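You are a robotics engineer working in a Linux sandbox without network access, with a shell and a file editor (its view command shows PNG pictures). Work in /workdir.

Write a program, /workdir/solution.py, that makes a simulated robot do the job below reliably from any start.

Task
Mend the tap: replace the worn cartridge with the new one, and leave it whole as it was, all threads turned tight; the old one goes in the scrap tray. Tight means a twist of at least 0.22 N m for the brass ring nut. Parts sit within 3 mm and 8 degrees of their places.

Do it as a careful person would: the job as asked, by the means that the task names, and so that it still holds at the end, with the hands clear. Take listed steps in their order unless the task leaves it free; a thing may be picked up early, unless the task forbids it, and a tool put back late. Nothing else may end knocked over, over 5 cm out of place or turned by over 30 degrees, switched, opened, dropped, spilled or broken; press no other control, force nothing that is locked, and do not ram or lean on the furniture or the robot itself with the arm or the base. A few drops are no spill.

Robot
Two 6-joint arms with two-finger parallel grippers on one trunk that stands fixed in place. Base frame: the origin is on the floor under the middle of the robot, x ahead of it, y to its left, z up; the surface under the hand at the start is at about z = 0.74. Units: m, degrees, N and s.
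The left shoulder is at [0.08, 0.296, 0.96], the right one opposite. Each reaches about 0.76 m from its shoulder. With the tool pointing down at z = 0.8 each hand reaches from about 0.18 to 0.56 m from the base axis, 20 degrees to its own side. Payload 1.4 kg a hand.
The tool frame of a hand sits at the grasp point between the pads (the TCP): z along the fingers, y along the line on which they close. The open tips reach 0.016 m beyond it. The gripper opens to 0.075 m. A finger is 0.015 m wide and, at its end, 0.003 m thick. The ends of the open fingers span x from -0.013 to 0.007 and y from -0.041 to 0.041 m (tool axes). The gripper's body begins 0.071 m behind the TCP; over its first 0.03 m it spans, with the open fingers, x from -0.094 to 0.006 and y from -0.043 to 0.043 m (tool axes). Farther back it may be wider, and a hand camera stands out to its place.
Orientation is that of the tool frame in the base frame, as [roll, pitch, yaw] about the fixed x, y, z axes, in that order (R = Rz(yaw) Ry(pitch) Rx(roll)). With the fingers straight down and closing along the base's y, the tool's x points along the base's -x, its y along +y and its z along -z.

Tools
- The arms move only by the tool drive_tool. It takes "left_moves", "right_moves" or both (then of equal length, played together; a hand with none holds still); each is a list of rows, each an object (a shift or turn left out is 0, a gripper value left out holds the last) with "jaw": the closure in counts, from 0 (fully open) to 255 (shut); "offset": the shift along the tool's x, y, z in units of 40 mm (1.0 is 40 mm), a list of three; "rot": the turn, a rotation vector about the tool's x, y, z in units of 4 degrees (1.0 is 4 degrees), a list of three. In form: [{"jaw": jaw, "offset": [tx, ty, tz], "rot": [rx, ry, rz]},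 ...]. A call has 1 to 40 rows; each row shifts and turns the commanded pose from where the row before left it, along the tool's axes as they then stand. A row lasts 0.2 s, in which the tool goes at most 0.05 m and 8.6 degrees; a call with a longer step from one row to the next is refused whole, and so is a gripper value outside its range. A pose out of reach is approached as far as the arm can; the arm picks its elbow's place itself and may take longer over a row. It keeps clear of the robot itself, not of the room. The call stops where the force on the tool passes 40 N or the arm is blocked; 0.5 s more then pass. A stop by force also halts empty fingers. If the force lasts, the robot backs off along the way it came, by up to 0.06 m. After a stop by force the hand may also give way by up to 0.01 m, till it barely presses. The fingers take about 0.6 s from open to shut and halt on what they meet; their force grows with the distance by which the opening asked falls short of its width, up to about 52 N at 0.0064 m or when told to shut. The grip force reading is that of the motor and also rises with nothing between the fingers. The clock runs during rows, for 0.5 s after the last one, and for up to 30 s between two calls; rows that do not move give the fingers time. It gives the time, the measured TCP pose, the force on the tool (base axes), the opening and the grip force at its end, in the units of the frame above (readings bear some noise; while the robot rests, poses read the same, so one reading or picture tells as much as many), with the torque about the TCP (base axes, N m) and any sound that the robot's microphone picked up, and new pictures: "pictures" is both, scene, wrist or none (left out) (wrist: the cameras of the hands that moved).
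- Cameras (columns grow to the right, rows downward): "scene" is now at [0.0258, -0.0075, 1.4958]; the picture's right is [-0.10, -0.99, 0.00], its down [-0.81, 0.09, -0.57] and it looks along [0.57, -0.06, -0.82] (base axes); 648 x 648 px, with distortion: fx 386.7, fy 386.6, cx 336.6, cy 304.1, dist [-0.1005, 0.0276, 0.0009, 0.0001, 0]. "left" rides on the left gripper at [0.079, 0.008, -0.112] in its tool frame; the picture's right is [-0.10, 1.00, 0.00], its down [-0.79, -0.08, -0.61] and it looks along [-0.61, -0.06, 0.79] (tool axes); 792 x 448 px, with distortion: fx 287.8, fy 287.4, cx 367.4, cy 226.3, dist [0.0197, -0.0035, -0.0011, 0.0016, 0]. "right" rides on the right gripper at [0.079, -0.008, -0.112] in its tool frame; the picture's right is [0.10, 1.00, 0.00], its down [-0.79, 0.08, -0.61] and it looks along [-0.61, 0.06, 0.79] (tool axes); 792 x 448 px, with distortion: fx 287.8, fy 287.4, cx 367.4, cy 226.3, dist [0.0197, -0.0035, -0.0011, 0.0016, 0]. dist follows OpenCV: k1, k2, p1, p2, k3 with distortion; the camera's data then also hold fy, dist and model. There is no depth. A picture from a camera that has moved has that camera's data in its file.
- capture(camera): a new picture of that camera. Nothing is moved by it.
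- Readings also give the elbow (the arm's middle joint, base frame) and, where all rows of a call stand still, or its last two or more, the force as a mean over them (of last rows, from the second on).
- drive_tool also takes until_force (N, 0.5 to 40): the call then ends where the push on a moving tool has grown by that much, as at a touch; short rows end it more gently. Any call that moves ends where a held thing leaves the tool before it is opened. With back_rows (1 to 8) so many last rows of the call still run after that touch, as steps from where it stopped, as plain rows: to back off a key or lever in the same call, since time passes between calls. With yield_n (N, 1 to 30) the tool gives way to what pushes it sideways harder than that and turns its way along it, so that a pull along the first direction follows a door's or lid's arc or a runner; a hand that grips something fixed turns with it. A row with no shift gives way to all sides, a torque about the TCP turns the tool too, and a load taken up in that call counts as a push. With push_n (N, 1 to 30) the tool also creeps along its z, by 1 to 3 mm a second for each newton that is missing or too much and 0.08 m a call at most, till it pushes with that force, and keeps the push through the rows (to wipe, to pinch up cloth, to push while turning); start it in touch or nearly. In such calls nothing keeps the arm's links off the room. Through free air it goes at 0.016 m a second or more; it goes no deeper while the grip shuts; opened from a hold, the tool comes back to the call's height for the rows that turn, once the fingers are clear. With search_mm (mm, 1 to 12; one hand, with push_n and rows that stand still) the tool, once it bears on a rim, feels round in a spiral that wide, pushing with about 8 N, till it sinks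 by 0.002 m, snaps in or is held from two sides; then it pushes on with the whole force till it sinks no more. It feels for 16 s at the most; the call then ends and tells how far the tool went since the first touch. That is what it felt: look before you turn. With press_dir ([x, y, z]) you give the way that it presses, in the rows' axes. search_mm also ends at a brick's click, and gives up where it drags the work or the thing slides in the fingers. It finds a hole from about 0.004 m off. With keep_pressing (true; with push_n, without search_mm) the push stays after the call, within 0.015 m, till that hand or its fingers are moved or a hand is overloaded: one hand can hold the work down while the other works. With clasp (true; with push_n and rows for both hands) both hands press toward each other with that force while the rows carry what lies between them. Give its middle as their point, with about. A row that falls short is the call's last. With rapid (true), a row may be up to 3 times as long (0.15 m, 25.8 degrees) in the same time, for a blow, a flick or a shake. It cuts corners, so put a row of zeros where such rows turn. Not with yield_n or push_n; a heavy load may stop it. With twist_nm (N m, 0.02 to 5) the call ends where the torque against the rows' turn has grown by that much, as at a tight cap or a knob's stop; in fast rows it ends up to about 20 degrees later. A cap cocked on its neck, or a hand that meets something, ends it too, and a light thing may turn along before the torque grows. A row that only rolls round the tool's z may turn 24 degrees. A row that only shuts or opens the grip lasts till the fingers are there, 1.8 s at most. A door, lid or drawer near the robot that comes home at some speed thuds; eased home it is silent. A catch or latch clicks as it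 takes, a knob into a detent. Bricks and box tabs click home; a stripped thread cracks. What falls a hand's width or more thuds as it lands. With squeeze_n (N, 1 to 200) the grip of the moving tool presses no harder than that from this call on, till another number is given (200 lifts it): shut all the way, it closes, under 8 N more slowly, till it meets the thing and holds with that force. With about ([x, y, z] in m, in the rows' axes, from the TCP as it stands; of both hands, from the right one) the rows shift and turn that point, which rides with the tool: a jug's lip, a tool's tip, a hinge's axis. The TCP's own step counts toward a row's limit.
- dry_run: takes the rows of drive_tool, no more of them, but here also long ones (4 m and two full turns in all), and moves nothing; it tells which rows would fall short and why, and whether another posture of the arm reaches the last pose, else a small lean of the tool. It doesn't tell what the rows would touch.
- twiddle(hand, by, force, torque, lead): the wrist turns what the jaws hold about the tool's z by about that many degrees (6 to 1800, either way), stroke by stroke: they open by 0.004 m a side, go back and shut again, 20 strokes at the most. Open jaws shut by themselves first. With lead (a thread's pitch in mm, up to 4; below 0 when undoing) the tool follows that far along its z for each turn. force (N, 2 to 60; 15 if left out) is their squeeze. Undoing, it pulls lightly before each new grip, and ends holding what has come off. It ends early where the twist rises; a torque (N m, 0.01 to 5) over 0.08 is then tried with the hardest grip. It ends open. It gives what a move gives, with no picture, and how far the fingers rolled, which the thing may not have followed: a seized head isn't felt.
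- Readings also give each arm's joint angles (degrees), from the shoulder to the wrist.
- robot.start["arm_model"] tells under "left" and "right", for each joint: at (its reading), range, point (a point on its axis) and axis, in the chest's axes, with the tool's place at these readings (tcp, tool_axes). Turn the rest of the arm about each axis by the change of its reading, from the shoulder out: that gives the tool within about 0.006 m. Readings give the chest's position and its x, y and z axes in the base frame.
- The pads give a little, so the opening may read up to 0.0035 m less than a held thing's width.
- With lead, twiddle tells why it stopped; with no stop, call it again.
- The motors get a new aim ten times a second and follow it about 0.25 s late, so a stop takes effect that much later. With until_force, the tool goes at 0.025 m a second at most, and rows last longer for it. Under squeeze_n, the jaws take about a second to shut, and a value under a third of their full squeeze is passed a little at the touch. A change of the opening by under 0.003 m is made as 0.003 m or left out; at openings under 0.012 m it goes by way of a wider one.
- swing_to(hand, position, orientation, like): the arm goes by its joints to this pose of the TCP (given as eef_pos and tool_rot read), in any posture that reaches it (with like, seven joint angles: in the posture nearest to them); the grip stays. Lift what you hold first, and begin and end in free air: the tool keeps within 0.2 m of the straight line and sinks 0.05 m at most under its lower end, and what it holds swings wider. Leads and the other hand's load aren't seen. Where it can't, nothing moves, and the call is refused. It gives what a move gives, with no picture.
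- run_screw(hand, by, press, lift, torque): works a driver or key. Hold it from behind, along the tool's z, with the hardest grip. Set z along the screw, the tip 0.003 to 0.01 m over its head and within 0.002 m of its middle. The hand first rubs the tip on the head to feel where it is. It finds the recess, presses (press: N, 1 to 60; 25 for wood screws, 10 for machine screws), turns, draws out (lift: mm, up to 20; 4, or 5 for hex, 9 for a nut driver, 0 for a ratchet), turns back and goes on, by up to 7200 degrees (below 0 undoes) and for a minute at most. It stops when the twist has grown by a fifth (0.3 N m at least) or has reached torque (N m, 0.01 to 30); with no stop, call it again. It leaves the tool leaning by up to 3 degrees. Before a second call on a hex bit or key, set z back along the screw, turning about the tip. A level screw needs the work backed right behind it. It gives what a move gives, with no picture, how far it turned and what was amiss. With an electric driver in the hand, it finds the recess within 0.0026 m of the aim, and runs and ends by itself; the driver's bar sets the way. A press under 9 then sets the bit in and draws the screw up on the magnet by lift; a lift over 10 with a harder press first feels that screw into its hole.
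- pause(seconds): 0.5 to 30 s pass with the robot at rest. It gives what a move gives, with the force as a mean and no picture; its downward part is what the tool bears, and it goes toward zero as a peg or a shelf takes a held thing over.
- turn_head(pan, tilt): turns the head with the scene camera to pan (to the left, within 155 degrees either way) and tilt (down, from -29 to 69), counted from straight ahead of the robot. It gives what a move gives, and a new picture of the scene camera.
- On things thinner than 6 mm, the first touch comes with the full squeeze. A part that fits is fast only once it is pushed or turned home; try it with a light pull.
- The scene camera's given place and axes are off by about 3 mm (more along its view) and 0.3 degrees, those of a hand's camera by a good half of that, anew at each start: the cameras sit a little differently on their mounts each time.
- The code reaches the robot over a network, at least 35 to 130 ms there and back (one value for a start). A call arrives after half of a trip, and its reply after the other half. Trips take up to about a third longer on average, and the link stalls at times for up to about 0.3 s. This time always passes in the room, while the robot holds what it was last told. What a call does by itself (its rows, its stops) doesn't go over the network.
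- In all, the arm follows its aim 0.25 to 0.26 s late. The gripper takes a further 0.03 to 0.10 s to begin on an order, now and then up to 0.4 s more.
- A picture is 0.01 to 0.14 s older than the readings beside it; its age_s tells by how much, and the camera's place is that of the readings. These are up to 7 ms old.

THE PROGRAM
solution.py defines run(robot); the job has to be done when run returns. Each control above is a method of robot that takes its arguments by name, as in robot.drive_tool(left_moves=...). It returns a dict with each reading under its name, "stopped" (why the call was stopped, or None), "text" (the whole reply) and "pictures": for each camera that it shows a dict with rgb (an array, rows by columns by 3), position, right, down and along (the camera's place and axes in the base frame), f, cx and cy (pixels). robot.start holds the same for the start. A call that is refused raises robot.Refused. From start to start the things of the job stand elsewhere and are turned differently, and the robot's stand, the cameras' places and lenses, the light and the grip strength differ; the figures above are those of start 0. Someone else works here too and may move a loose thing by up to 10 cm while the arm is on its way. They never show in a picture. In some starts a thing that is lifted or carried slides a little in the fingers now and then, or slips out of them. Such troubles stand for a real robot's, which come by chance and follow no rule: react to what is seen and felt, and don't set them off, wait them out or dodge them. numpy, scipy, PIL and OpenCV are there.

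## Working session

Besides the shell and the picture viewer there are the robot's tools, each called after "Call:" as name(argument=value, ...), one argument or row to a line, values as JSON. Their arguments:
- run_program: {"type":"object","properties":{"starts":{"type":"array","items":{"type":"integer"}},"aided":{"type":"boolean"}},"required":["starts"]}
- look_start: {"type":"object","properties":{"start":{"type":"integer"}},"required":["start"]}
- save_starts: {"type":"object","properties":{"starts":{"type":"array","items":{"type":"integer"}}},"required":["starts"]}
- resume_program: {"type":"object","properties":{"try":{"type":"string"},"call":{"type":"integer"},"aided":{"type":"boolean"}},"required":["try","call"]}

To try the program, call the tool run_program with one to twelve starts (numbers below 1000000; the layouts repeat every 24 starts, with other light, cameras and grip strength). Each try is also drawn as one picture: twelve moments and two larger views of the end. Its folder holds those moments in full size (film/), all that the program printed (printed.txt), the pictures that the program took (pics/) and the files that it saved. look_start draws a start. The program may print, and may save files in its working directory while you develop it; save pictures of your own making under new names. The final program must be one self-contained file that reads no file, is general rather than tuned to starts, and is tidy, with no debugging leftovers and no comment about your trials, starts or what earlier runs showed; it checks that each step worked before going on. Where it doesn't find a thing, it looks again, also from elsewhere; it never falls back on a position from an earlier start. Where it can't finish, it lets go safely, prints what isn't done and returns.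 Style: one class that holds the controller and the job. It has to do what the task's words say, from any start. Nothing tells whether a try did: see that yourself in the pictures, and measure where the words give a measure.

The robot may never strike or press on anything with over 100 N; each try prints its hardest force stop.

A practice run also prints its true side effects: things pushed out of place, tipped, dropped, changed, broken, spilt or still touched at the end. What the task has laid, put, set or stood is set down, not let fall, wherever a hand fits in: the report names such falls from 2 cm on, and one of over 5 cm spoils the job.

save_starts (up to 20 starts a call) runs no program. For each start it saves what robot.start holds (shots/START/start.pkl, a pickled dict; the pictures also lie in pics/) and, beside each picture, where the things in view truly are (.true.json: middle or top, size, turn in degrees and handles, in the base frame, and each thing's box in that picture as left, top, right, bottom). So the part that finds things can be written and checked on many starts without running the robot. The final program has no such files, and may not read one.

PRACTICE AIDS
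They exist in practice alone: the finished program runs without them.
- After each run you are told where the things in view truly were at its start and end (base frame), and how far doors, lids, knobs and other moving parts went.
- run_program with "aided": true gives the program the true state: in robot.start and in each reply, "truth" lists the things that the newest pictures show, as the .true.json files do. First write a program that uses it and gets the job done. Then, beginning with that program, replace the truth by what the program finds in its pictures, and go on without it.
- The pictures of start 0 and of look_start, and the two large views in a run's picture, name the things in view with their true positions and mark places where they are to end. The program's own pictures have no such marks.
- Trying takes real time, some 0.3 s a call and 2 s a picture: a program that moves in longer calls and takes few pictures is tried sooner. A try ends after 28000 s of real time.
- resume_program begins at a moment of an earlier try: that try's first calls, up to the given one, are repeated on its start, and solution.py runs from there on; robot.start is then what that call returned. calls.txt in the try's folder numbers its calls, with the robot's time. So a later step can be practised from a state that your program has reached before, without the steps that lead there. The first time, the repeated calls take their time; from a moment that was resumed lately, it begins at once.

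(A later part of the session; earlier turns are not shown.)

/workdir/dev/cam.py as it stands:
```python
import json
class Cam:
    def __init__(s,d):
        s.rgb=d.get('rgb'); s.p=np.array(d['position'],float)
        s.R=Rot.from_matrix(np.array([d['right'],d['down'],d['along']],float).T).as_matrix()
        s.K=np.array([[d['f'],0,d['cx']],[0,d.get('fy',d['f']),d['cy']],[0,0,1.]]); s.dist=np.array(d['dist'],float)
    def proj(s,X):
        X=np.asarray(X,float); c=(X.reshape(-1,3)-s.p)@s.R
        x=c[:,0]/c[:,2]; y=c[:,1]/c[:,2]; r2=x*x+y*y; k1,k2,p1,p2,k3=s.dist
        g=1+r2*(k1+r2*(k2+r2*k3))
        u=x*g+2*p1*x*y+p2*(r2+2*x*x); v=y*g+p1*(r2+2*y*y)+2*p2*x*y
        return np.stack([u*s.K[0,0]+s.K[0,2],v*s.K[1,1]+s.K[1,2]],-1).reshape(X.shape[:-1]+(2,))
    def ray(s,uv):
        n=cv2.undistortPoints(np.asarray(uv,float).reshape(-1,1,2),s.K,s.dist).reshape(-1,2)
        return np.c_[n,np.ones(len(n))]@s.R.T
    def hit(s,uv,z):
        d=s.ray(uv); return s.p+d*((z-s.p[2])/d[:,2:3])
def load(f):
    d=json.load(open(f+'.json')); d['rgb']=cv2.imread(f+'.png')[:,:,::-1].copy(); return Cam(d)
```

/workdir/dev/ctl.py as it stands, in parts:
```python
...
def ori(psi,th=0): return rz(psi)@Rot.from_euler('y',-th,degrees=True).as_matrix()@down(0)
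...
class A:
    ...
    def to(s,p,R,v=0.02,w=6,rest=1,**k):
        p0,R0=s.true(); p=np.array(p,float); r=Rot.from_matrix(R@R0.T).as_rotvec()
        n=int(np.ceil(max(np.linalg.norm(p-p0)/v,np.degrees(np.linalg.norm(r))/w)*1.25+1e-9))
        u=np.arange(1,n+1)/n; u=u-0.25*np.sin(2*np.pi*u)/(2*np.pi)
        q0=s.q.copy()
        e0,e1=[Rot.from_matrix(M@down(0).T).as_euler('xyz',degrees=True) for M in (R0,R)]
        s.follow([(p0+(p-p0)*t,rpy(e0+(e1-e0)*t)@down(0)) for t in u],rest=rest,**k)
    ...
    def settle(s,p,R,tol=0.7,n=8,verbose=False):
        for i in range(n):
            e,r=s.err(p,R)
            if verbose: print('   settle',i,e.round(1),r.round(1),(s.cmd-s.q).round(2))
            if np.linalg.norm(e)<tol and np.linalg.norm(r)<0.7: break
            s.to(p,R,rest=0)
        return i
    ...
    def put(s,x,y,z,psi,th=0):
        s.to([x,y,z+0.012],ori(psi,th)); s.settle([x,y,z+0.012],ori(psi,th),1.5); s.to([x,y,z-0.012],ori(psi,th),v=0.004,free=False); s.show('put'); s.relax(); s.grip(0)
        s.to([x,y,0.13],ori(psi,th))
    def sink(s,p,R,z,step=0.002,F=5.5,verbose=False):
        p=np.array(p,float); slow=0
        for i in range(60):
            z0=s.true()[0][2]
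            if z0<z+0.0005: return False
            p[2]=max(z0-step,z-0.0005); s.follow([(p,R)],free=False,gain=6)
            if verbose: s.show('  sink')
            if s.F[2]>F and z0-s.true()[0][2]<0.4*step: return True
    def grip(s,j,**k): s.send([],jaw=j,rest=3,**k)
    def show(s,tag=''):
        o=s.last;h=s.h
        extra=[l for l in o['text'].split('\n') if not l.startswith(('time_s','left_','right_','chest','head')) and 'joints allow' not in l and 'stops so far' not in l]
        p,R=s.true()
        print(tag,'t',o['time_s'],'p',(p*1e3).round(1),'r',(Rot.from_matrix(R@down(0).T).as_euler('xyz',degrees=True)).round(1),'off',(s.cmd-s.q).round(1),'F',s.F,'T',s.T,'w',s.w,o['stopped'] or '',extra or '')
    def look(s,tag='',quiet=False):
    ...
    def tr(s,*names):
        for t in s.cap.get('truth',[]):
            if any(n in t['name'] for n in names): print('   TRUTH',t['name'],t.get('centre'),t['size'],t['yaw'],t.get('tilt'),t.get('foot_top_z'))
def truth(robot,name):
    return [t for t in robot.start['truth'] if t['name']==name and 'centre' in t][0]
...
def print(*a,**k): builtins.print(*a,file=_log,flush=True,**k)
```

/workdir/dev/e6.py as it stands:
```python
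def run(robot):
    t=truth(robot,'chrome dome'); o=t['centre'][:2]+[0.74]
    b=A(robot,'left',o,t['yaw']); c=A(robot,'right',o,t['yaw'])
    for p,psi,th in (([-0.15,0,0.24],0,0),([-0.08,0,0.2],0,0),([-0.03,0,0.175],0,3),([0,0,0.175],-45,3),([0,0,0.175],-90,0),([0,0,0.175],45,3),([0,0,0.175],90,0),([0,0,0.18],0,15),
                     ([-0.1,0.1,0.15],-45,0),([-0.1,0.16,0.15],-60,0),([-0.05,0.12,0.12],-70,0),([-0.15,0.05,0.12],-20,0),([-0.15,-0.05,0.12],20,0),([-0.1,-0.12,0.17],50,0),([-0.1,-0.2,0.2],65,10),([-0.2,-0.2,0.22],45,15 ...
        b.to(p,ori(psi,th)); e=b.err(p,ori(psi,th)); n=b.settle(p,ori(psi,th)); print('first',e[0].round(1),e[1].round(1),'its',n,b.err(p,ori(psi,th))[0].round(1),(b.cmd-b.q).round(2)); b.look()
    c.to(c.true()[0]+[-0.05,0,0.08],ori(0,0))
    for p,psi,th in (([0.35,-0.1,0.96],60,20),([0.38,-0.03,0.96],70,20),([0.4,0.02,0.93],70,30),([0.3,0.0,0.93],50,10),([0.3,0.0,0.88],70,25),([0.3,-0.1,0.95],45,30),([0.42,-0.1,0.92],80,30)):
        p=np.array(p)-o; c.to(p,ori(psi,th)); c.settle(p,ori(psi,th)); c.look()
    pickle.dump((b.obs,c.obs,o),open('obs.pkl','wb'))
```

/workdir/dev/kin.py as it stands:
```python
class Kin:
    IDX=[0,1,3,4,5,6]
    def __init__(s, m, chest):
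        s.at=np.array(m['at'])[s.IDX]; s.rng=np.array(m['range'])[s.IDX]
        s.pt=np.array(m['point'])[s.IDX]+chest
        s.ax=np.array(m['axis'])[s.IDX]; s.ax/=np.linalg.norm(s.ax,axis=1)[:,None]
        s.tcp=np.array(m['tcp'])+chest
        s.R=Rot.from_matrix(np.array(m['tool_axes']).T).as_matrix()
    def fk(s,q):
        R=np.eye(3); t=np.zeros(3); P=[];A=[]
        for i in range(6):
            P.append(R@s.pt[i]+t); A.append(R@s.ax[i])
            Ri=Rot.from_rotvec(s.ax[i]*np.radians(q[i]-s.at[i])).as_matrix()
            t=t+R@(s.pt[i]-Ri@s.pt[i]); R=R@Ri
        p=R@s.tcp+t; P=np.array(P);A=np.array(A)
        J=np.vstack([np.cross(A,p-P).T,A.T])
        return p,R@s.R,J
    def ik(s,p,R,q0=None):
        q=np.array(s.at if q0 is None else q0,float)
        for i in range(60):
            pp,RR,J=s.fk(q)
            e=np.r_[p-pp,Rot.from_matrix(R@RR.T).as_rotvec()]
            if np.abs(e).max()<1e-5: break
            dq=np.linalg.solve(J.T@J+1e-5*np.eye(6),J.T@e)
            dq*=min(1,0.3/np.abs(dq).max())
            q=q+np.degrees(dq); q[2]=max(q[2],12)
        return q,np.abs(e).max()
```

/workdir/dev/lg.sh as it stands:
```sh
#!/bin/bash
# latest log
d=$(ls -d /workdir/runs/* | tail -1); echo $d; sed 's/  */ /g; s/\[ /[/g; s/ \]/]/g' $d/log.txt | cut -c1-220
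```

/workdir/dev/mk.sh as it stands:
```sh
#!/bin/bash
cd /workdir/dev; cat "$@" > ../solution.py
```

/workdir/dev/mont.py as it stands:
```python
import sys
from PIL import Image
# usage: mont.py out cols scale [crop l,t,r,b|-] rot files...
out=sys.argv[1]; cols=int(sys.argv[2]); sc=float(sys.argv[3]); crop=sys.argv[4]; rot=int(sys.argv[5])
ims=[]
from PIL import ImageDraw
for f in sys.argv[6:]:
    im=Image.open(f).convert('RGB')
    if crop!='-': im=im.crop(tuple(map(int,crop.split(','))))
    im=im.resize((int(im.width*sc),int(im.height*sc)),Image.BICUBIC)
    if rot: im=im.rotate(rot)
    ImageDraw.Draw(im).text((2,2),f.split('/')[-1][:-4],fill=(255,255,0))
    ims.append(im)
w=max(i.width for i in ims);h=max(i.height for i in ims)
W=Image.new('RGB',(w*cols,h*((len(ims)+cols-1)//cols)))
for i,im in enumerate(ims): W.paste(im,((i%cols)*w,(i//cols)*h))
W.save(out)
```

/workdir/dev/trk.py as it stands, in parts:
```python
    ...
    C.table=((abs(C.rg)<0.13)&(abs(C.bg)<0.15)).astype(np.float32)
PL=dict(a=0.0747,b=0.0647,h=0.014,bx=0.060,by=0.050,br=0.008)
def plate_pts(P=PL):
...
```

```bash
cd /workdir; dev/lg.sh
```

```text
/workdir/runs/013_start4
 look true [0.9 -1. 153.5] [-0.1 -0.2 -0.1] corr [1.4 0.5 -6.2] [1.7 -2.7 -1.1] n 117 4 rms 0.1
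 TRUTH brass ring nut [0.35, 0.223, 0.753] [0.047, 0.047, 0.027] 15.0 0 [0.74, 0.767]
 look true [-1.3 99. 63.8] [0.7 -0.5 -88.5] corr [1.4 0.5 -6.2] [1.7 -2.7 -1.1] n 53 0 rms 0.12
 look true [2.7 99.2 43.1] [1.6 -0.5 -88.5] corr [1.4 0.5 -6.2] [1.7 -2.7 -1.1] n 36 0 rms 0.14
 sink t 398.7 p [0.5 98.7 34.] r [0.3 -0.9 -88.] off [0.5 1.3 0.2 -0.4 1.4 0.6] F [-2.7 3.2 28.2] T [-2.91 -0.31 -0.39] w 0.075 
 sink t 399.4 p [1.7 99. 33.5] r [0.4 -0.9 -88.] off [0.7 1.4 -0. -0.5 2.3 0.7] F [-4.3 2.9 28.5] T [-2.85 -0.33 -0.41] w 0.075 
 look true [4.1 97.9 41.] [1.3 -1.5 -88.6] corr [1.4 0.5 -6.2] [1.7 -2.7 -1.1] n 37 0 rms 0.18
 look true [-94.9 -3.4 161.2] [0.9 -0.9 0.3] corr [2. 0.7 -5.2] [1.5 -2.9 -1.1] n 90 3 rms 0.09
 look true [-138.4 -63.1 100.1] [-5. -2. 26.9] corr [4.2 14. -4.2] [-2.7 -6.8 -4.] n 70 0 rms 0.19
 look true [-148.8 -70.4 43.4] [6.2 0.5 25.4] corr [4.2 14. -4.2] [-2.7 -6.8 -4.] n 33 0 rms 0.69
 look true [-135.9 -84.8 18.6] [-0.2 -2.6 30.5] corr [4.2 14. -4.2] [-2.7 -6.8 -4.] n 27 0 rms 0.17
nut t 422.1 p [-140.4 -75.8 16.4] r [0.4 -0.3 29.8] off [0.2 -0.6 -0.4 0.2 0.1 0.] F [0.3 0.7 0.] T [-0.07 0.03 0.02] w 0.0453 
 look true [-135.9 -81.4 20.3] [-1.2 -0.3 27.1] corr [4.2 14. -4.2] [-2.7 -6.8 -4.] n 10 0 rms 0.26
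 TRUTH brass ring nut [0.355, 0.216, 0.755] [0.047, 0.047, 0.027] 17.0 5 [0.739, 0.771]
 look true [-144.4 -76.6 163.4] [2.4 1.3 32.4] corr [4.2 14. -4.2] [-2.7 -6.8 -4.] n 26 0 rms 0.14
 look true [-2.4 -15.4 156.8] [5. -4.5 92.3] corr [2.1 -1.6 -5.2] [1.7 -2.4 -1.6] n 92 4 rms 0.14
 TRUTH brass ring nut [0.484, 0.295, 0.899] [0.047, 0.047, 0.027] 77.0 7 [0.882, 0.916]
 look true [-3. 3.1 125.8] [0.3 -0.2 90.5] corr [0.1 2.8 -4.3] [2. -2.4 -1.] n 78 2 rms 0.16
 TRUTH brass ring nut [0.485, 0.313, 0.867] [0.047, 0.047, 0.027] 75.0 1 [0.853, 0.881]
 sink t 439.5 p [-1.1 0.7 125.7] r [-0.1 0.1 90.] off [0.4 1.5 -0.6 -0.6 -0.4 -0.3] F [-4.4 1.3 0.7] T [0.03 0.02 0.01] w 0.0453 
 sink t 440.3 p [-0.8 0.6 125.6] r [0. -0. 90.2] off [0.5 1.7 -0.6 -0.9 0. 0.3] F [-6.3 1. 1.5] T [-0.02 -0.03 -0.03] w 0.0453 
 sink t 441.0 p [-0.6 0.4 125.3] r [0. 0.1 89.6] off [0.6 1.8 -0.4 -1.3 -0.1 0.1] F [-6. 1.1 1.8] T [0.02 0. 0.01] w 0.0453 
 sink t 441.8 p [-0.5 0.3 125.1] r [0. -0. 89.7] off [0.6 1.9 0.5 -1.7 0.1 0.7] F [-1.4 2.3 5.7] T [-0.04 0.05 -0.03] w 0.0453 
 look true [-0.2 0.3 125.4] [0.1 0.1 89.7] corr [0.4 2.8 -4.] [1.8 -2.3 -1.1] n 83 2 rms 0.11
 TRUTH brass ring nut [0.488, 0.309, 0.867] [0.047, 0.047, 0.027] 74.0 1 [0.853, 0.88]
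turn t 443.6 p [-5.4 -3.1 114.4] r [1.4 0.7 59.7] off [0.2 1.2 -1.3 0.5 0.1 -0.4] F [-4.7 0.9 -1.3] T [-0.06 0.03 0.05] w 0.0453 
turn t 445.4 p [-1.1 -2.1 113.3] r [-0.1 0.5 30.] off [0.2 1. -0.9 -0.1 -0.1 -0.6] F [-0.7 0.6 -0.1] T [-0.02 0. 0.01] w 0.0453 
turn t 447.1 p [-3. -1.3 113.1] r [-0. 0.5 0.2] off [0.2 1.3 -1.1 -0.6 0.5 -0.8] F [-1. -0.2 0.7] T [0.07 -0.02 0.06] w 0.0453 
turn t 448.9 p [-3.1 2.1 112.7] r [0.2 0.8 -30.] off [0.4 -0.7 0.2 -1.4 -0.3 -0.7] F [8.8 0.7 -0.7] T [0.06 0.08 0.03] w 0.0453 
turn t 450.6 p [-4.6 3.1 111.2] r [-0.4 0.9 -59.6] off [0.6 -0.6 -0.2 -2. -0.9 -0.9] F [3.9 1.3 0.4] T [-0.01 0. 0.06] w 0.0453 
turn t 452.4 p [0.2 3.6 110.6] r [0.4 0.4 -87.5] off [0.9 -0.5 0.1 -1.7 -1.3 -1.1] F [5.5 2.8 -0.1] T [-0.05 0.02 0.04] w 0.0453 
 look true [1.5 0.6 111.9] [0.4 0. -87.3] corr [1.7 -0.2 -2.7] [1.5 -2.3 -0.9] n 96 2 rms 0.11
 TRUTH brass ring nut [0.491, 0.291, 0.853] [0.047, 0.047, 0.027] -103.0 1 [0.839, 0.867]
 look true [0.3 -0.4 112.3] [-0.7 -0.4 89.7] corr [-0.5 -0.2 -4.4] [1.9 -2.5 -1.4] n 82 4 rms 0.12
turn t 470.7 p [0. -2.3 109.8] r [0. 0.2 59.9] off [0.1 0.8 0.1 -0.1 0.1 -0.5] F [-6.3 -0.5 -0.2] T [0.04 0.05 0.05] w 0.0456 
turn t 472.5 p [-1.8 -2.2 110.2] r [0.1 0.5 30.] off [0.1 0.9 0.1 -0.5 0.4 -0.7] F [-3.2 -0.7 1.6] T [-0.03 -0.01 0.05] w 0.0456 
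turn t 474.2 p [-3. -1.2 109.2] r [0. 0.5 -0.2] off [0.1 1.1 -0.6 -0.4 0.4 -0.6] F [-1.8 0.4 0.5] T [0.06 -0.04 0.06] w 0.0456 
turn t 476.0 p [-2.9 0.3 109.1] r [0. 0.9 -30.] off [0.2 -1. 0.8 -1.6 -0.4 -0.7] F [5.8 0.1 1.] T [0.01 -0.04 0.04] w 0.0456 
turn t 477.8 p [-2.1 1.5 107.8] r [-0.2 0.4 -60.1] off [0.4 -0.8 0.6 -2. -0.6 -0.4] F [6.4 0.6 0.4] T [0.04 0.01 0.02] w 0.0456 
turn t 479.3 p [-1.1 1.2 107.] r [-0.1 0.4 -87.4] off [0.4 -0.7 0.6 -2.2 -1. -1.] F [4.8 0.9 1.1] T [-0.02 -0.03 0.06] w 0.0456 
 look true [0.4 0.4 108.6] [-0.1 -0.2 -87.] corr [1. -1. -2.8] [1.4 -2.5 -1.] n 94 2 rms 0.14
 TRUTH brass ring nut [0.49, 0.298, 0.842] [0.047, 0.047, 0.027] 77.0 8 [0.825, 0.86]
 look true [0.8 0.6 107.5] [-0.4 -0.5 89.6] corr [-0.1 -0.5 -4.4] [1.7 -2.4 -1.4] n 75 3 rms 0.11
turn t 494.7 p [0.7 -1.3 107.7] r [-0.2 0.1 60.] off [0.2 0.9 0.2 -0.1 0.3 -0.5] F [-4.3 -0.5 1.6] T [-0.05 0.01 0.1] w 0.0456 
turn t 496.5 p [-0. -1.6 108.6] r [-0.3 -0.1 30.2] off [0.2 1.3 -0.3 0.2 0.7 -0.9] F [-5. -0.6 1.] T [0.01 -0.1 0.06] w 0.0456 
turn t 498.2 p [-0.5 -1.1 108.7] r [0.1 0.4 -0.3] off [0.1 1. 0.6 -0.6 0.6 -0.7] F [-6.8 0.1 0.1] T [0.03 -0.03 0.04] w 0.0456 
turn t 500.0 p [-0.5 -1.1 108.4] r [-0.1 0.1 -30.3] off [0.2 -0.7 0.8 -1. -0. -0.5] F [6.5 -0.3 0.1] T [0.04 -0.01 0.06] w 0.0456 
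turn t 501.8 p [-0.4 -0.9 106.7] r [0.1 0. -59.7] off [0.2 -0.8 0.7 -1. -0.1 -1.] F [5.1 -0.2 1.6] T [0.05 -0.01 0.02] w 0.0456 
turn t 503.5 p [-0.5 -1.3 105.8] r [-0.1 0.1 -88.] off [0.1 -0.8 0.9 -1.3 -0.5 -1.2] F [5.3 0.1 1.3] T [-0.01 0. 0.04] w 0.0456 
 look true [1.4 -2.4 107.2] [-0.1 -0.4 -87.7] corr [1.8 -1.6 -3.] [1.3 -2.4 -1.] n 81 2 rms 0.12
 TRUTH brass ring nut [0.49, 0.3, 0.842] [0.047, 0.047, 0.027] -102.0 10 [0.824, 0.86]
 look true [-0.1 2. 105.6] [-0.1 -0.7 89.5] corr [0.1 -0. -4.6] [1.6 -2.3 -1.3] n 74 3 rms 0.17
turn t 519.8 p [0.6 -1.5 106.5] r [-0.5 0.1 60.3] off [0.3 1.3 -0.6 0.7 0.2 -0.8] F [-8.9 -1.2 0.] T [0.06 -0.25 0.09] w 0.0456 
turn t 521.5 p [0.3 -1. 106.8] r [-0.5 0.1 30.3] off [0.4 1.5 -0.5 0.5 0.9 -1.] F [-6.4 -0.4 0.4] T [-0.07 0.12 0.09] w 0.0456 
turn t 523.3 p [0.4 -0.8 106.4] r [-0.4 0. -0.4] off [0.4 1.4 0.2 -0.1 1.3 -0.6] F [-6.3 0.9 1.4] T [-0.26 0.06 0.06] w 0.0456 
turn t 525.0 p [0.2 -0.5 106.2] r [-0.3 -0.2 -30.1] off [0.4 -0.8 0.7 -0.8 1.7 -0.5] F [12.1 0.9 0.1] T [-0.42 0.43 0.07] w 0.0456 
turn t 526.8 p [-0.4 0.1 104.5] r [-0.1 0.2 -59.8] off [0.4 -1. 1. -1.1 1.5 -0.7] F [1.6 -0.1 -1.4] T [-0.22 0.01 0.1] w 0.0456 
turn t 528.8 p [-0.8 0.5 103.5] r [0. 0.2 -87.9] off [0.4 -0.8 0.8 -1.2 0.8 -0.8] F [7.5 -0.2 0.6] T [-0.13 0.15 0.09] w 0.0456 
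 look true [0.8 -1. 105.1] [-0. -0.3 -87.6] corr [1.7 -1.5 -3.] [1.1 -2.3 -1.] n 87 2 rms 0.12
 TRUTH brass ring nut [0.49, 0.3, 0.833] [0.047, 0.047, 0.027] 78.0 0 [0.82, 0.847]
 look true [0.5 0.8 104.1] [-0.5 -0.6 90.] corr [-0.1 0. -4.2] [1.7 -2.5 -1.3] n 76 4 rms 0.16
turn t 545.8 p [0.8 -2. 105.8] r [-0.5 0. 60.7] off [0.2 1.4 -0.6 0.6 -0.2 -1.2] F [-4.5 -0.6 0.5] T [0.18 0.26 0.09] w 0.0456 
turn t 547.6 p [0.3 -1.2 106.] r [-0.2 0.1 29.3] off [0.2 1.3 -0. 0. 0.7 -0.7] F [-8.3 -1.2 0.2] T [0.03 -0.1 0.05] w 0.0456 
turn t 549.4 p [0.1 -0.7 105.8] r [-0.2 0. 0.1] off [0.3 1.3 0.1 -0.1 0.8 -0.7] F [-1.7 0.3 2.4] T [-0.08 0.09 0.12] w 0.0456 
turn t 551.1 p [-0.5 0.1 104.9] r [-0.2 0.1 -29.9] off [0.4 -0.8 0.5 -0.8 1. -0.7] F [2.2 0.1 -0.1] T [0. -0.14 0.08] w 0.0456 
turn t 553.0 p [-0.5 0.3 104.1] r [-0. 0.3 -59.9] off [0.3 -0.9 0.8 -1.2 0.8 -0.9] F [11. -1.5 0.6] T [-0.13 0.62 0.11] w 0.0456 
turn t 554.8 p [-0.7 0.2 102.6] r [-0.2 -0. -88.3] off [0.4 -0.7 0.7 -1.3 0.1 -0.5] F [5.1 -0.1 0.7] T [-0.01 -0.01 0.08] w 0.0456 
 look true [0.7 -1. 103.8] [-0.1 -0.5 -88.] corr [1.3 -1.2 -3.] [1.2 -2.6 -1.] n 83 2 rms 0.1
 TRUTH brass ring nut [0.49, 0.3, 0.833] [0.047, 0.047, 0.027] -102.0 0 [0.819, 0.846]
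 look true [0.7 2.2 102.9] [-0.6 -0.9 89.8] corr [-0.2 -0.3 -4.2] [1.8 -2.6 -1.3] n 76 3 rms 0.18
turn t 570.6 p [0.4 -2.2 103.4] r [-0.1 0.1 60.] off [0.1 1. -0. 0. 0. -0.6] F [-5.6 -0.5 0.1] T [0.01 -0.02 0.06] w 0.0456 
turn t 572.4 p [0.1 -1.8 103.8] r [-0. 0.1 29.9] off [0.1 1.1 0.2 -0.2 0.2 -0.8] F [-1. 0. 2.] T [0.18 0.04 0.09] w 0.0456 
turn t 574.1 p [-0.5 -1.3 103.1] r [-0.1 0.2 -0.2] off [0.2 1. 0.1 -0.3 0.2 -0.7] F [-9.6 0.1 -0.1] T [0.13 -0.13 0.04] w 0.0456 
turn t 575.9 p [-0.6 -0.7 102.9] r [-0. 0.1 -30.5] off [0.2 -0.7 0.4 -0.7 0.1 -0.3] F [11. -0.1 -0.9] T [-0.08 0.3 0.06] w 0.0456 
turn t 577.7 p [-0.9 0.1 101.4] r [-0.3 0. -59.5] off [0.4 -1. 0.7 -1.2 -0. -0.8] F [0.2 0.1 -1.6] T [0.1 -0.44 0.12] w 0.0456 
turn t 579.4 p [-0.5 0.8 100.] r [-0.2 0.1 -87.8] off [0.5 -1. 0.9 -1.5 0.2 -1.] F [4.1 0.7 0.7] T [-0.16 -0.61 0.08] w 0.0456 
 look true [0.5 -0.1 101.3] [0.1 -0.6 -87.5] corr [0.8 -1.2 -2.9] [1.2 -2.8 -1.] n 87 2 rms 0.12
 TRUTH brass ring nut [0.49, 0.3, 0.832] [0.047, 0.047, 0.027] 78.0 0 [0.819, 0.845]
 look true [1.3 0.4 100.7] [-0.4 -0.6 89.5] corr [-0.5 -0.5 -4.4] [1.7 -2.5 -1.3] n 78 4 rms 0.18
turn t 595.4 p [0.5 -1.4 99.9] r [-0.1 0.1 60.2] off [0.2 1. 0.1 0. 0.5 -0.7] F [1.8 -0.9 2.1] T [0.13 0.22 0.04] w 0.0456 
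turn t 597.1 p [-0.2 -1.6 100.] r [-0.1 0.1 30.] off [0.2 1.1 -0.1 -0. 0.7 -0.9] F [-2.6 -0.6 0.5] T [0.18 0.18 0.08] w 0.0456 
turn t 598.9 p [-0.5 -1.4 99.6] r [-0.1 -0.1 -0.1] off [0.2 1.5 -0.6 0.3 0.7 -0.9] F [-1.3 -0.4 3.] T [-0.11 0.14 0.09] w 0.0456 
turn t 600.7 p [-0.6 -0.9 99.2] r [-0.2 0.4 -30.3] off [0.2 -1.1 1.1 -1.4 0.7 -0.7] F [0.2 0.3 -0.8] T [0.02 -0.31 0.08] w 0.0456 
turn t 602.4 p [-1. -0.3 97.7] r [-0.1 0. -59.6] off [0.3 -1. 1. -1.4 0.4 -1.1] F [0.9 1.5 -0.9] T [-0.11 -0.49 0.09] w 0.0456 
turn t 604.2 p [-1. 0.4 96.6] r [-0.2 -0.1 -88.8] off [0.4 -0.7 0.7 -1.6 0.5 -0.2] F [7.2 0.5 2.1] T [-0.14 0.43 0.03] w 0.0456 
 look true [1. -0.7 98.] [-0.3 -0.7 -88.6] corr [1.5 -1.6 -3.] [1.1 -2.4 -1.] n 83 2 rms 0.13
 TRUTH brass ring nut [0.49, 0.3, 0.831] [0.047, 0.047, 0.027] -103.0 0 [0.818, 0.844]
 look true [-0.5 1.2 95.] [-0.1 -0.9 89.2] corr [-0.1 -0.5 -4.3] [1.8 -2.5 -1.4] n 70 3 rms 0.11
turn t 622.4 p [0.7 -1.8 95.8] r [-0.1 0. 60.8] off [0.1 1.1 -0.1 0.2 0.5 -1.3] F [-4.2 -1. 1.3] T [0.17 0.47 0.07] w 0.0456 
turn t 624.4 p [0.8 -1.6 96.2] r [-0.1 -0. 29.4] off [0.1 1. 0.4 -0.2 0.6 -1.] F [4.4 1.4 1.5] T [0.04 -0.05 0.05] w 0.0456 
turn t 626.1 p [-0.1 -1. 95.7] r [-0.1 0.1 -0.3] off [0.2 0.9 0.2 -0.2 0.5 -0.8] F [-10.2 -0.7 1.7] T [0.27 -0.28 0.1] w 0.0453 
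turn t 627.9 p [-0.2 -0.9 95.3] r [-0.1 0. -30.] off [0.2 -0.8 0.6 -0.8 0.5 -0.9] F [5.1 0.3 0.] T [0.18 -0.29 0.08] w 0.0453 
turn t 629.7 p [-0.6 -0.3 94.1] r [-0.2 -0.1 -60.5] off [0.3 -0.7 0.5 -0.9 0.7 -0.4] F [8.7 -0.7 2.] T [-0.04 0.38 0.03] w 0.0453 
turn t 631.2 p [-0.6 -0.1 92.7] r [-0.2 0.1 -87.9] off [0.3 -0.8 0.6 -1.2 0.6 -0.5] F [7.2 0.8 1.6] T [-0.2 0.34 0.11] w 0.0453 
 look true [0.8 -1.2 94.3] [0. -0.6 -87.6] corr [1.3 -1.6 -2.7] [1.1 -2.7 -1.] n 81 2 rms 0.11
 TRUTH brass ring nut [0.49, 0.3, 0.83] [0.047, 0.047, 0.027] 78.0 0 [0.817, 0.844]
 look true [-1. 1.1 91.] [0.1 -0.8 89.5] corr [-0.4 -0.3 -4.4] [1.8 -2.5 -1.4] n 70 3 rms 0.12
 look true [1.1 0.5 156.3] [-0. -0.2 0.4] corr [1.1 0.5 -6.1] [1.8 -2.9 -1.] n 109 4 rms 0.1
 TRUTH brass ring nut [0.49, 0.3, 0.83] [0.047, 0.047, 0.027] 77.0 0 [0.817, 0.844]
 TRUTH worn cartridge [0.489, 0.299, 0.838] [0.035, 0.037, 0.066] -91.0 1 [0.805, 0.871]
```

```bash
cd /workdir; for r in 004_start4 005_start4 006_start4 007_start3 007_start5 013_start4; do echo $r $(ls runs/$r/pics | grep png | sed 's/_left.png//; s/.png//' | tr '\n' ' '); done; python3 dev/mont.py /tmp/m.png 6 0.33 - 180 runs/006_start4/pics/*left.png
```

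```text
004_start4 000 000_right 000_scene 002 005 007 009 011 026 041 055 058 060 062 064 066 069 082 084 086
005_start4 087 088 091 093 104 107 109 112 114 116 118 120 123 133
006_start4 134 135 137 140 142 144 155 157 160 162 164 166 168 170 173 175 178 181
007_start3 000 000_right 000_scene
007_start5 000 000_right 000_scene
013_start4 360 366 373 384 389 391 393 407 409 411 414 428 433 441 445 460 464 475 479 490 495 507 512 522 526 538 542 556 560 573
```

View /tmp/m.png

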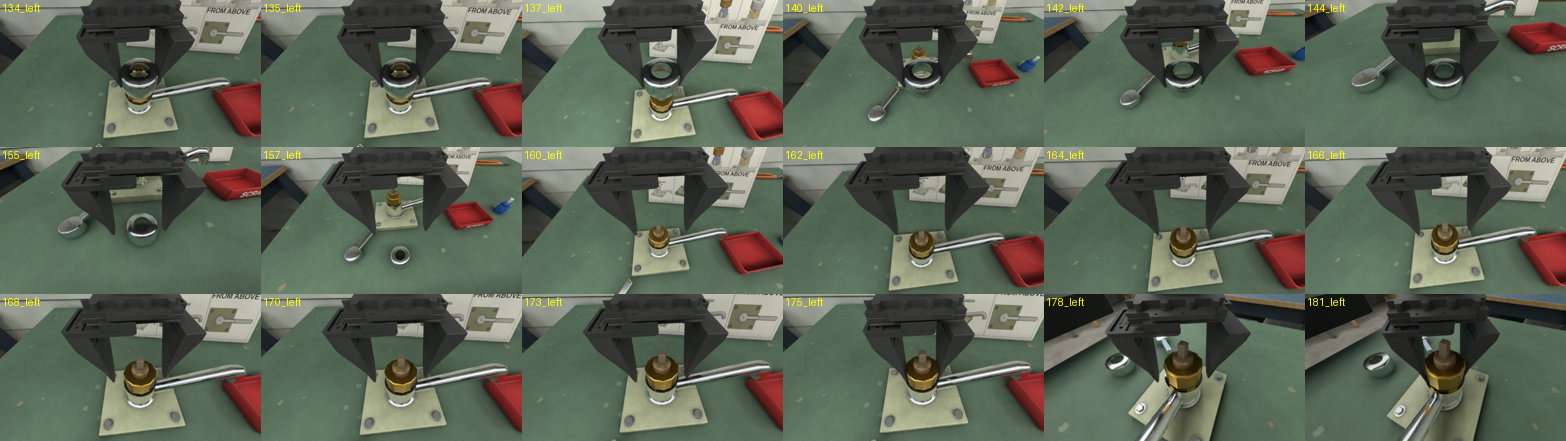

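```bash
cd /workdir; A=runs/006_start4/pics; B=runs/005_start4/pics; C=runs/004_start4/pics; python3 dev/mont.py /tmp/m.png 4 2 270,120,470,320 180 $A/134_left.png $A/137_left.png $A/140_left.png $A/144_left.png $A/155_left.png $B/123_left.png $C/069_left.png $C/084_left.png $B/087_left.png $B/088_left.png $B/091_left.png $B/104_left.png
```

```text
(no output)
```

View /tmp/m.png

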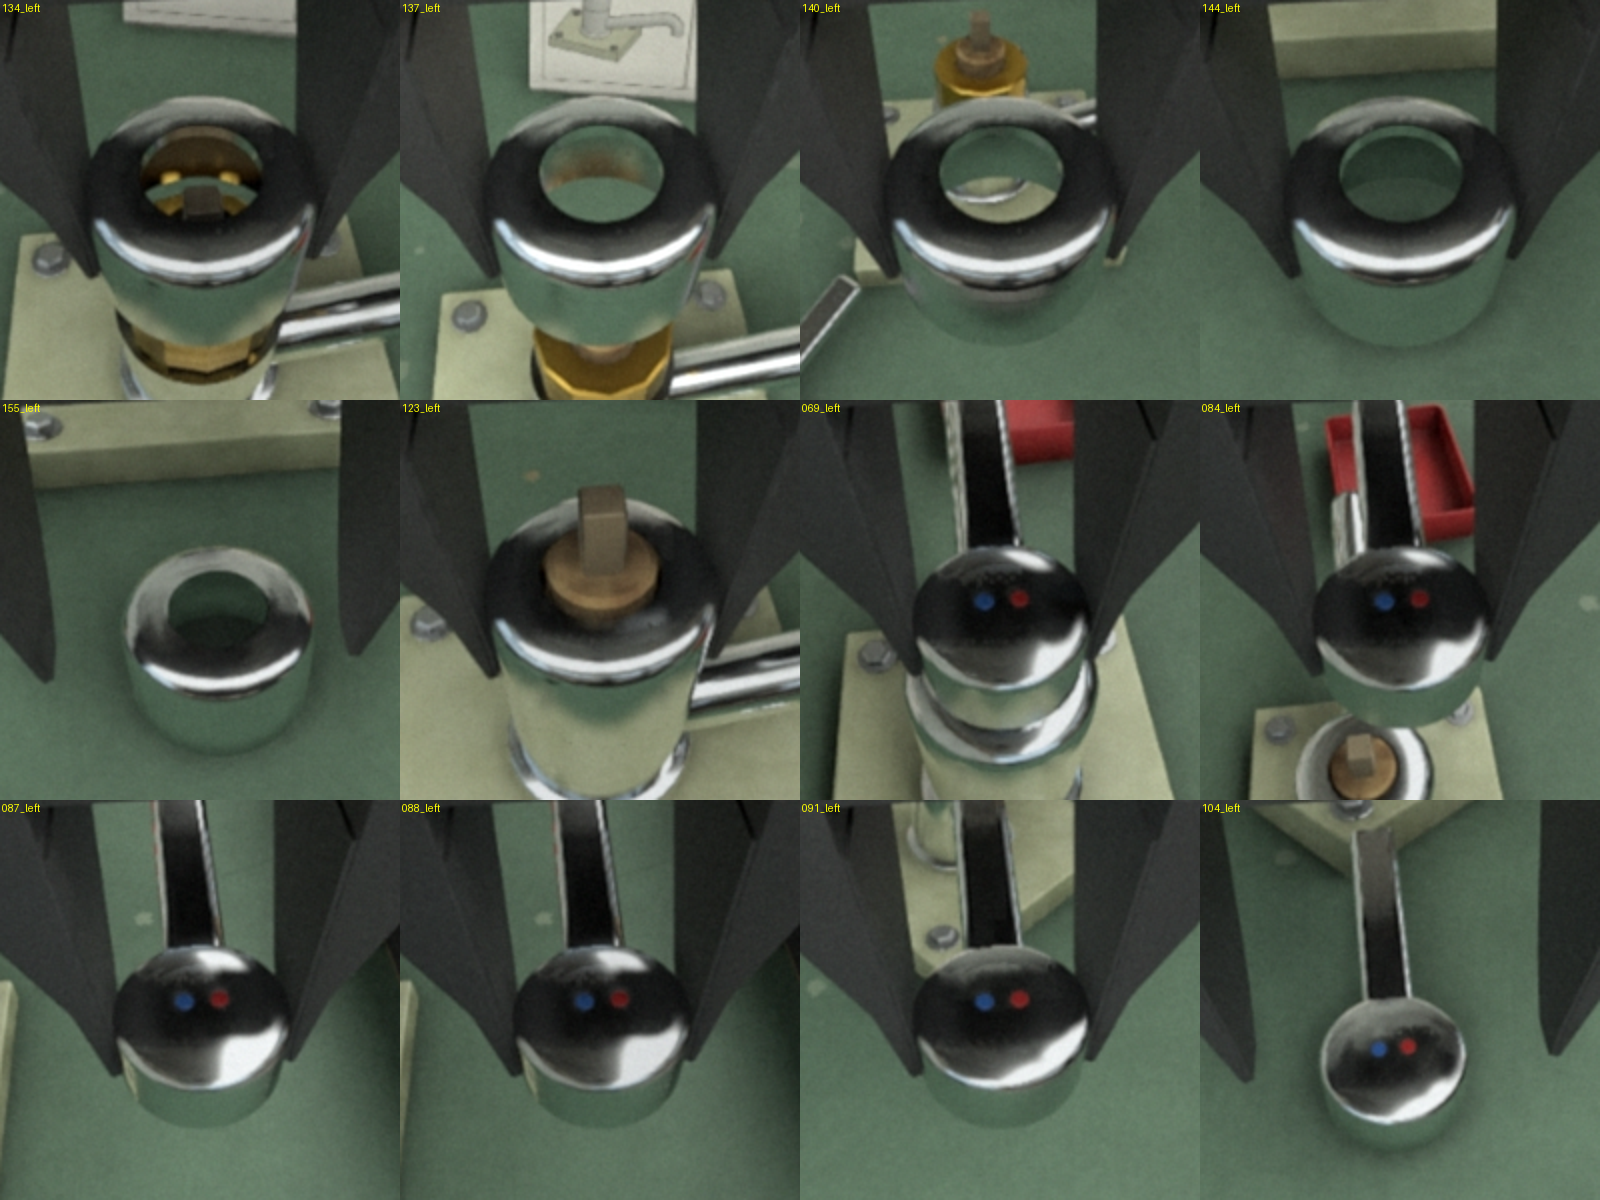

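```bash
cd /workdir/dev; sed -i 's/h=0.014,bx/h=0.018,bx/' trk.py; python3 - <<'E'
import pickle,numpy as np
st=pickle.load(open('/workdir/shots/4/start.pkl','rb'))
m=st['arm_model']['left']
for k,v in m.items(): print(k,np.round(v,4).tolist() if not isinstance(v,str) else v)
print([k for k in st]); print({k:(v if k!='rgb' else v.shape) for k,v in st['pictures']['left'].items()})
E
cat > e11.py <<'E'
def run(robot):
    t=truth(robot,'chrome dome'); o=t['centre'][:2]+[0.74]
    b=A(robot,'left',o,t['yaw']); c=A(robot,'right',o,t['yaw']); o=np.array(o)
    n=np.array(truth(robot,'new cartridge')['centre'])-o; x,y=n[:2]
    b.to([-0.15,0,0.24],ori(0)); b.look(); b.to([-0.1,0,0.2],ori(0)); b.look()
    for psi in (0,-45,-90,-45,0,45,90):
        b.to([x,y,0.12],ori(psi)); b.look(); b.tr('new')
        if abs(psi)<50 or psi<0: b.to([x,y,0.075],ori(psi)); b.look(); b.to([x,y,0.12],ori(psi))
    b.to([x,y,0.12],ori(-25)); b.settle([x,y,0.09],ori(-25)); b.sink([x,y,0],ori(-25),0.037,step=0.01); b.settle([x,y,0.037],ori(-25)); b.look(); b.grip(255); b.show('grip'); b.look(); b.tr('new')
    b.to([x,y,0.1],ori(-25)); b.look(); b.tr('new'); b.to([x-0.02,y,0.2],ori(0)); b.look(); b.tr('new')
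    b.to([x,y,0.1],ori(70)); b.put(x,y,0.037,70); b.tr('new')
    for psi in (90,45,0,-45,-90):
        b.to([x,y,0.12],ori(psi)); b.look(); b.tr('new')
    b.to([-0.25,0.2,0.25],ori(40))
    robot.turn_head(pan=-10,tilt=55)
    for p,R in (([0.3,-0.1,1.0],ori(90,0)),([0.3,-0.05,1.0],ori(90,0)@Rot.from_euler('x',-35,degrees=True).as_matrix()),([0.3,-0.05,1.0],ori(90,0)@Rot.from_euler('x',35,degrees=True).as_matrix()),([0.36,-0.02,1.05],ori(45,60))):
        try:
            c.to(np.array(p)-o,R); r=robot.capture(camera='scene'); print(c.p,c.R.tolist())
        except ValueError as e: print(e)
    pickle.dump((b.obs,o),open('obs.pkl','wb'))
E
./mk.sh base.py cam.py trk.py kin.py ctl.py e11.py
```

```text
at [-0.71, 4.0, 0.01, 90.1, 85.98, 90.49, -1.48]
range [[-148.0, 173.0], [-88.0, 118.0], [0.0, 0.0], [2.0, 175.0], [-88.0, 88.0], [2.0, 178.0], [-118.0, 118.0]]
point [[0.06, 0.3, -0.0409], [0.08, 0.3002, 0.0], [0.08, 0.3002, 0.0], [0.0984, 0.3005, 0.2634], [0.3471, 0.3035, 0.3057], [0.3865, 0.3041, 0.2317], [0.3469, 0.3039, 0.1964]]
axis [[0.0, 0.0, -1.0], [-0.0124, 0.9999, 0.0], [0.0, 0.0, 0.0], [-0.0124, 0.9999, 0.0], [-0.0124, 0.9999, 0.0], [0.9999, 0.0124, -0.0013], [0.0014, -0.0086, 1.0]]
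Traceback (most recent call last):
  File "<stdin>", line 4, in <module>
    return _wrapfunc(a, 'round', decimals=decimals, out=out)
    return _wrapit(obj, method, *args, **kwds)
    result = getattr(arr, method)(*args, **kwds)
numpy._core._exceptions._UFuncOutputCastingError: Cannot cast ufunc 'multiply' output from dtype('float64') to dtype('bool') with casting rule 'same_kind'
```

Call:
run_program(
  starts=[6],
  aided=true,
)

```text
start 6: the program ran to its end; ended at 114 s after 91 calls; force stops 0; side effects: none; picture: runs/014_start6/film.png
truly, at the start (base frame, m): new cartridge middle [0.337, 0.238, 0.773], turned -105.0 degrees; chrome dome middle [0.49, 0.3, 0.832], turned -90.0 degrees; tap lever middle [0.49, 0.268, 0.871], turned -90.0 degrees; scrap tray top [0.438, -0.14, 0.744], turned -68.0 degrees; 60 mm tile wedge middle [0.305, -0.31, 0.746], turned -99.0 degrees; scrap tray middle [0.438, -0.14, 0.755], turned -68.0 degrees
truly, at the end (base frame, m): new cartridge middle [0.34, 0.247, 0.773], turned -9.0 degrees; chrome dome middle [0.49, 0.3, 0.832], turned -90.0 degrees; tap lever middle [0.49, 0.268, 0.871], turned -90.0 degrees; worn cartridge middle [0.489, 0.3, 0.838], turned -90.0 degrees; scrap tray top [0.438, -0.14, 0.744], turned -68.0 degrees; scrap tray middle [0.438, -0.14, 0.755], turned -68.0 degrees; 60 mm tile wedge middle [0.305, -0.31, 0.746], turned -99.0 degrees
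```

```bash
cd /workdir; dev/lg.sh | grep -v TRUTH; dev/lg.sh | grep TRUTH | uniq; ls runs/014_start6/pics | grep png | tr '\n' ' '
```

```text
/workdir/runs/014_start6
 look true [-152.7 -0. 238.4] [-0.8 -0.5 1.6] corr [-2. -1. -0.1] [-1. -1.2 1.6] n 104 2 rms 0.1
 look true [-102.4 -1.4 199.3] [-0. -0.4 0.3] corr [-2.8 -1. -0.3] [-1. -1.3 2.] n 104 4 rms 0.09
 look true [-146. -61.2 121.3] [0.1 -0.6 0.2] corr [-1.3 -1.2 -0.9] [-0.7 -0.9 2.1] n 61 2 rms 0.1
 look true [-153.8 -63.4 73.3] [0.1 0.6 -0.] corr [-1.3 -1.2 -0.9] [-0.7 -0.9 2.1] n 48 1 rms 0.12
 look true [-150.8 -59.8 122.6] [-0.1 -0.7 -45.3] corr [-3.3 1.4 -0.2] [-1.1 -0.8 2.] n 76 2 rms 0.08
 look true [-156.9 -64. 76.3] [-0.4 1. -44.8] corr [-4.3 -0.5 3.3] [-0.8 -0.3 2.2] n 65 1 rms 0.11
 look true [-150.8 -58.8 115.8] [1.3 -0.5 -90.4] corr [-4.3 -0.5 3.3] [-0.8 -0.3 2.2] n 47 1 rms 0.11
 look true [-153.3 -58.7 69.9] [0.6 -0. -90.6] corr [-4.3 -0.5 3.3] [-0.8 -0.3 2.2] n 46 1 rms 0.12
 look true [-152.4 -60.2 114.5] [0.1 -0.1 -45.7] corr [-3.4 -0.3 0.5] [-1.1 -0.8 1.6] n 73 2 rms 0.09
 look true [-153.1 -62.8 76.3] [0. 0.3 -44.4] corr [-4.2 0. 2.3] [-0.8 -0.4 2.1] n 65 1 rms 0.09
 look true [-138.4 -65.7 116.] [0. -0.2 -0.6] corr [10.7 -2.5 -0.7] [-0.9 -1.1 1.7] n 59 0 rms 0.14
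 look true [-162.4 -61. 79.3] [-0.1 1.7 0.4] corr [10.7 -2.5 -0.7] [-0.9 -1.1 1.7] n 41 1 rms 0.13
 look true [-156.7 -65.8 119.9] [1.2 -0.6 45.8] corr [4.9 -6.3 -2.1] [0.3 -0.3 2.5] n 60 1 rms 0.07
 look true [-154.3 -61.8 74.5] [0.6 0.4 45.8] corr [4.9 -6.3 -2.1] [0.3 -0.3 2.5] n 47 0 rms 0.1
 look true [-153.4 -57.5 124.5] [-2.2 1.2 89.] corr [4.9 -6.3 -2.1] [0.3 -0.3 2.5] n 55 1 rms 0.12
 look true [-158.4 -56.3 39.9] [-0.8 -1.4 -25.7] corr [-2.4 0.3 0.1] [-0.9 -0.9 1.9] n 67 0 rms 0.13
grip t 64.1 p [-159.9 -56. 39.1] r [-0.9 -1.3 -25.7] off [0.2 -0.1 0. -0.2 -0.2 -0.2] F [2.6 -0.9 -0.1] T [0.04 0.01 0.03] w 0.0336 
 look true [-159.9 -55.6 38.4] [-0.9 -1.3 -25.8] corr [-2.4 0.7 -0.6] [-0.9 -0.9 1.8] n 58 0 rms 0.12
 look true [-158.4 -56.7 103.5] [-0.4 -5.2 -26.7] corr [-5.7 4.3 3.5] [-3.6 -5.1 -0.1] n 63 0 rms 0.16
 look true [-166. -68.7 198.] [2.6 3.8 1.8] corr [-0.8 -2.9 -0.3] [-1.1 -1.2 1.7] n 59 0 rms 0.08
put t 77.4 p [-154. -61.7 37.3] r [0.4 0.3 70.3] off [-0.1 2.8 1.1 -3.7 0. -0.1] F [-1.2 0.9 13.1] T [0.28 -0.12 0.03] w 0.0336 
 look true [-148.2 -60. 124.1] [-1.2 -0.4 90.6] corr [2. -2.2 1.3] [-1. -1.4 1.6] n 57 1 rms 0.14
 look true [-157.2 -64.7 116.3] [1.2 0.5 45.7] corr [2.2 -4. 0.6] [-0.4 -1.1 2.4] n 59 1 rms 0.06
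 look true [-156.1 -59.3 118.7] [-0.4 0.3 -0.1] corr [2.2 -4. 0.6] [-0.4 -1.1 2.4] n 54 1 rms 0.12
 look true [-153.6 -56.6 122.9] [-0.1 -1.5 -45.1] corr [-2.9 2. -0.3] [-1. -0.7 2.2] n 77 2 rms 0.09
 look true [-152.2 -58.8 121.1] [0.2 -0.3 -90.5] corr [-2.9 2. -0.3] [-1. -0.7 2.2] n 47 1 rms 0.09
[0.2983 -0.1013 0.9955] [[1.1608417135530735e-16, -0.9999025240093041, -0.013962180339145414], [-0.9999939076577903, 4.873710456033082e-05, -0.0034903111605188615], [0.003490651415223732, 0.013962095276764796, -0.9998964
('UNREACHABLE', array([-0.1913, -0.3905, 0.2564]), array([44.1223, 22.7199, 73.9726, 89.1735, 84.555 , -46.1448]))
[0.3012 -0.0488 1.0052] [[-0.003490390906723241, -0.8130709825553316, 0.5821540985837219], [-0.9999192777729159, 0.00995000480739646, 0.007901603788026401], [-0.012217000835247183, -0.5820795261223679, -0.813040079061144
[0.3589 -0.0188 1.0535] [[-0.3437668876468618, -0.7125616186920778, 0.6116210154372692], [-0.36099079440128734, 0.7015442684581847, 0.6144276082265496], [-0.866896748935603, -0.009569689670875514, -0.49839587450588474]]
 TRUTH new cartridge [0.337, 0.238, 0.773] [0.035, 0.037, 0.066] -105.0 0 [0.74, 0.806]
 TRUTH new cartridge [0.338, 0.24, 0.773] [0.035, 0.037, 0.066] -106.0 0 [0.74, 0.806]
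 TRUTH new cartridge [0.343, 0.235, 0.834] [0.035, 0.037, 0.066] -105.0 1 [0.8, 0.867]
 TRUTH new cartridge [0.331, 0.232, 0.931] [0.035, 0.037, 0.066] -78.0 6 [0.895, 0.966]
 TRUTH new cartridge [0.34, 0.247, 0.773] [0.035, 0.037, 0.066] -9.0 0 [0.74, 0.806]
000_left.png 000_right.png 000_scene.png 002_left.png 004_left.png 007_left.png 009_left.png 013_left.png 015_left.png 019_left.png 021_left.png 025_left.png 027_left.png 031_left.png 033_left.png 037_left.png 039_left.png 043_left.png 070_left.png 072_left.png 074_left.png 077_left.png 089_left.png 092_left.png 094_left.png 097_left.png 099_left.png 102_scene.png 104_scene.png 106_scene.png 108_scene.png 
```

```bash
cd /workdir; A=runs/014_start6/pics; python3 dev/mont.py /tmp/m.png 6 2.5 320,130,430,290 180 $A/009_left.png $A/015_left.png $A/021_left.png $A/033_left.png $A/039_left.png $A/043_left.png $A/070_left.png $A/074_left.png $A/077_left.png $A/089_left.png $A/092_left.png $A/099_left.png;  python3 dev/mont.py /tmp/m2.png 2 1.2 - 0 $A/102_scene.png $A/104_scene.png $A/106_scene.png $A/108_scene.png
```

```text
(no output)
```

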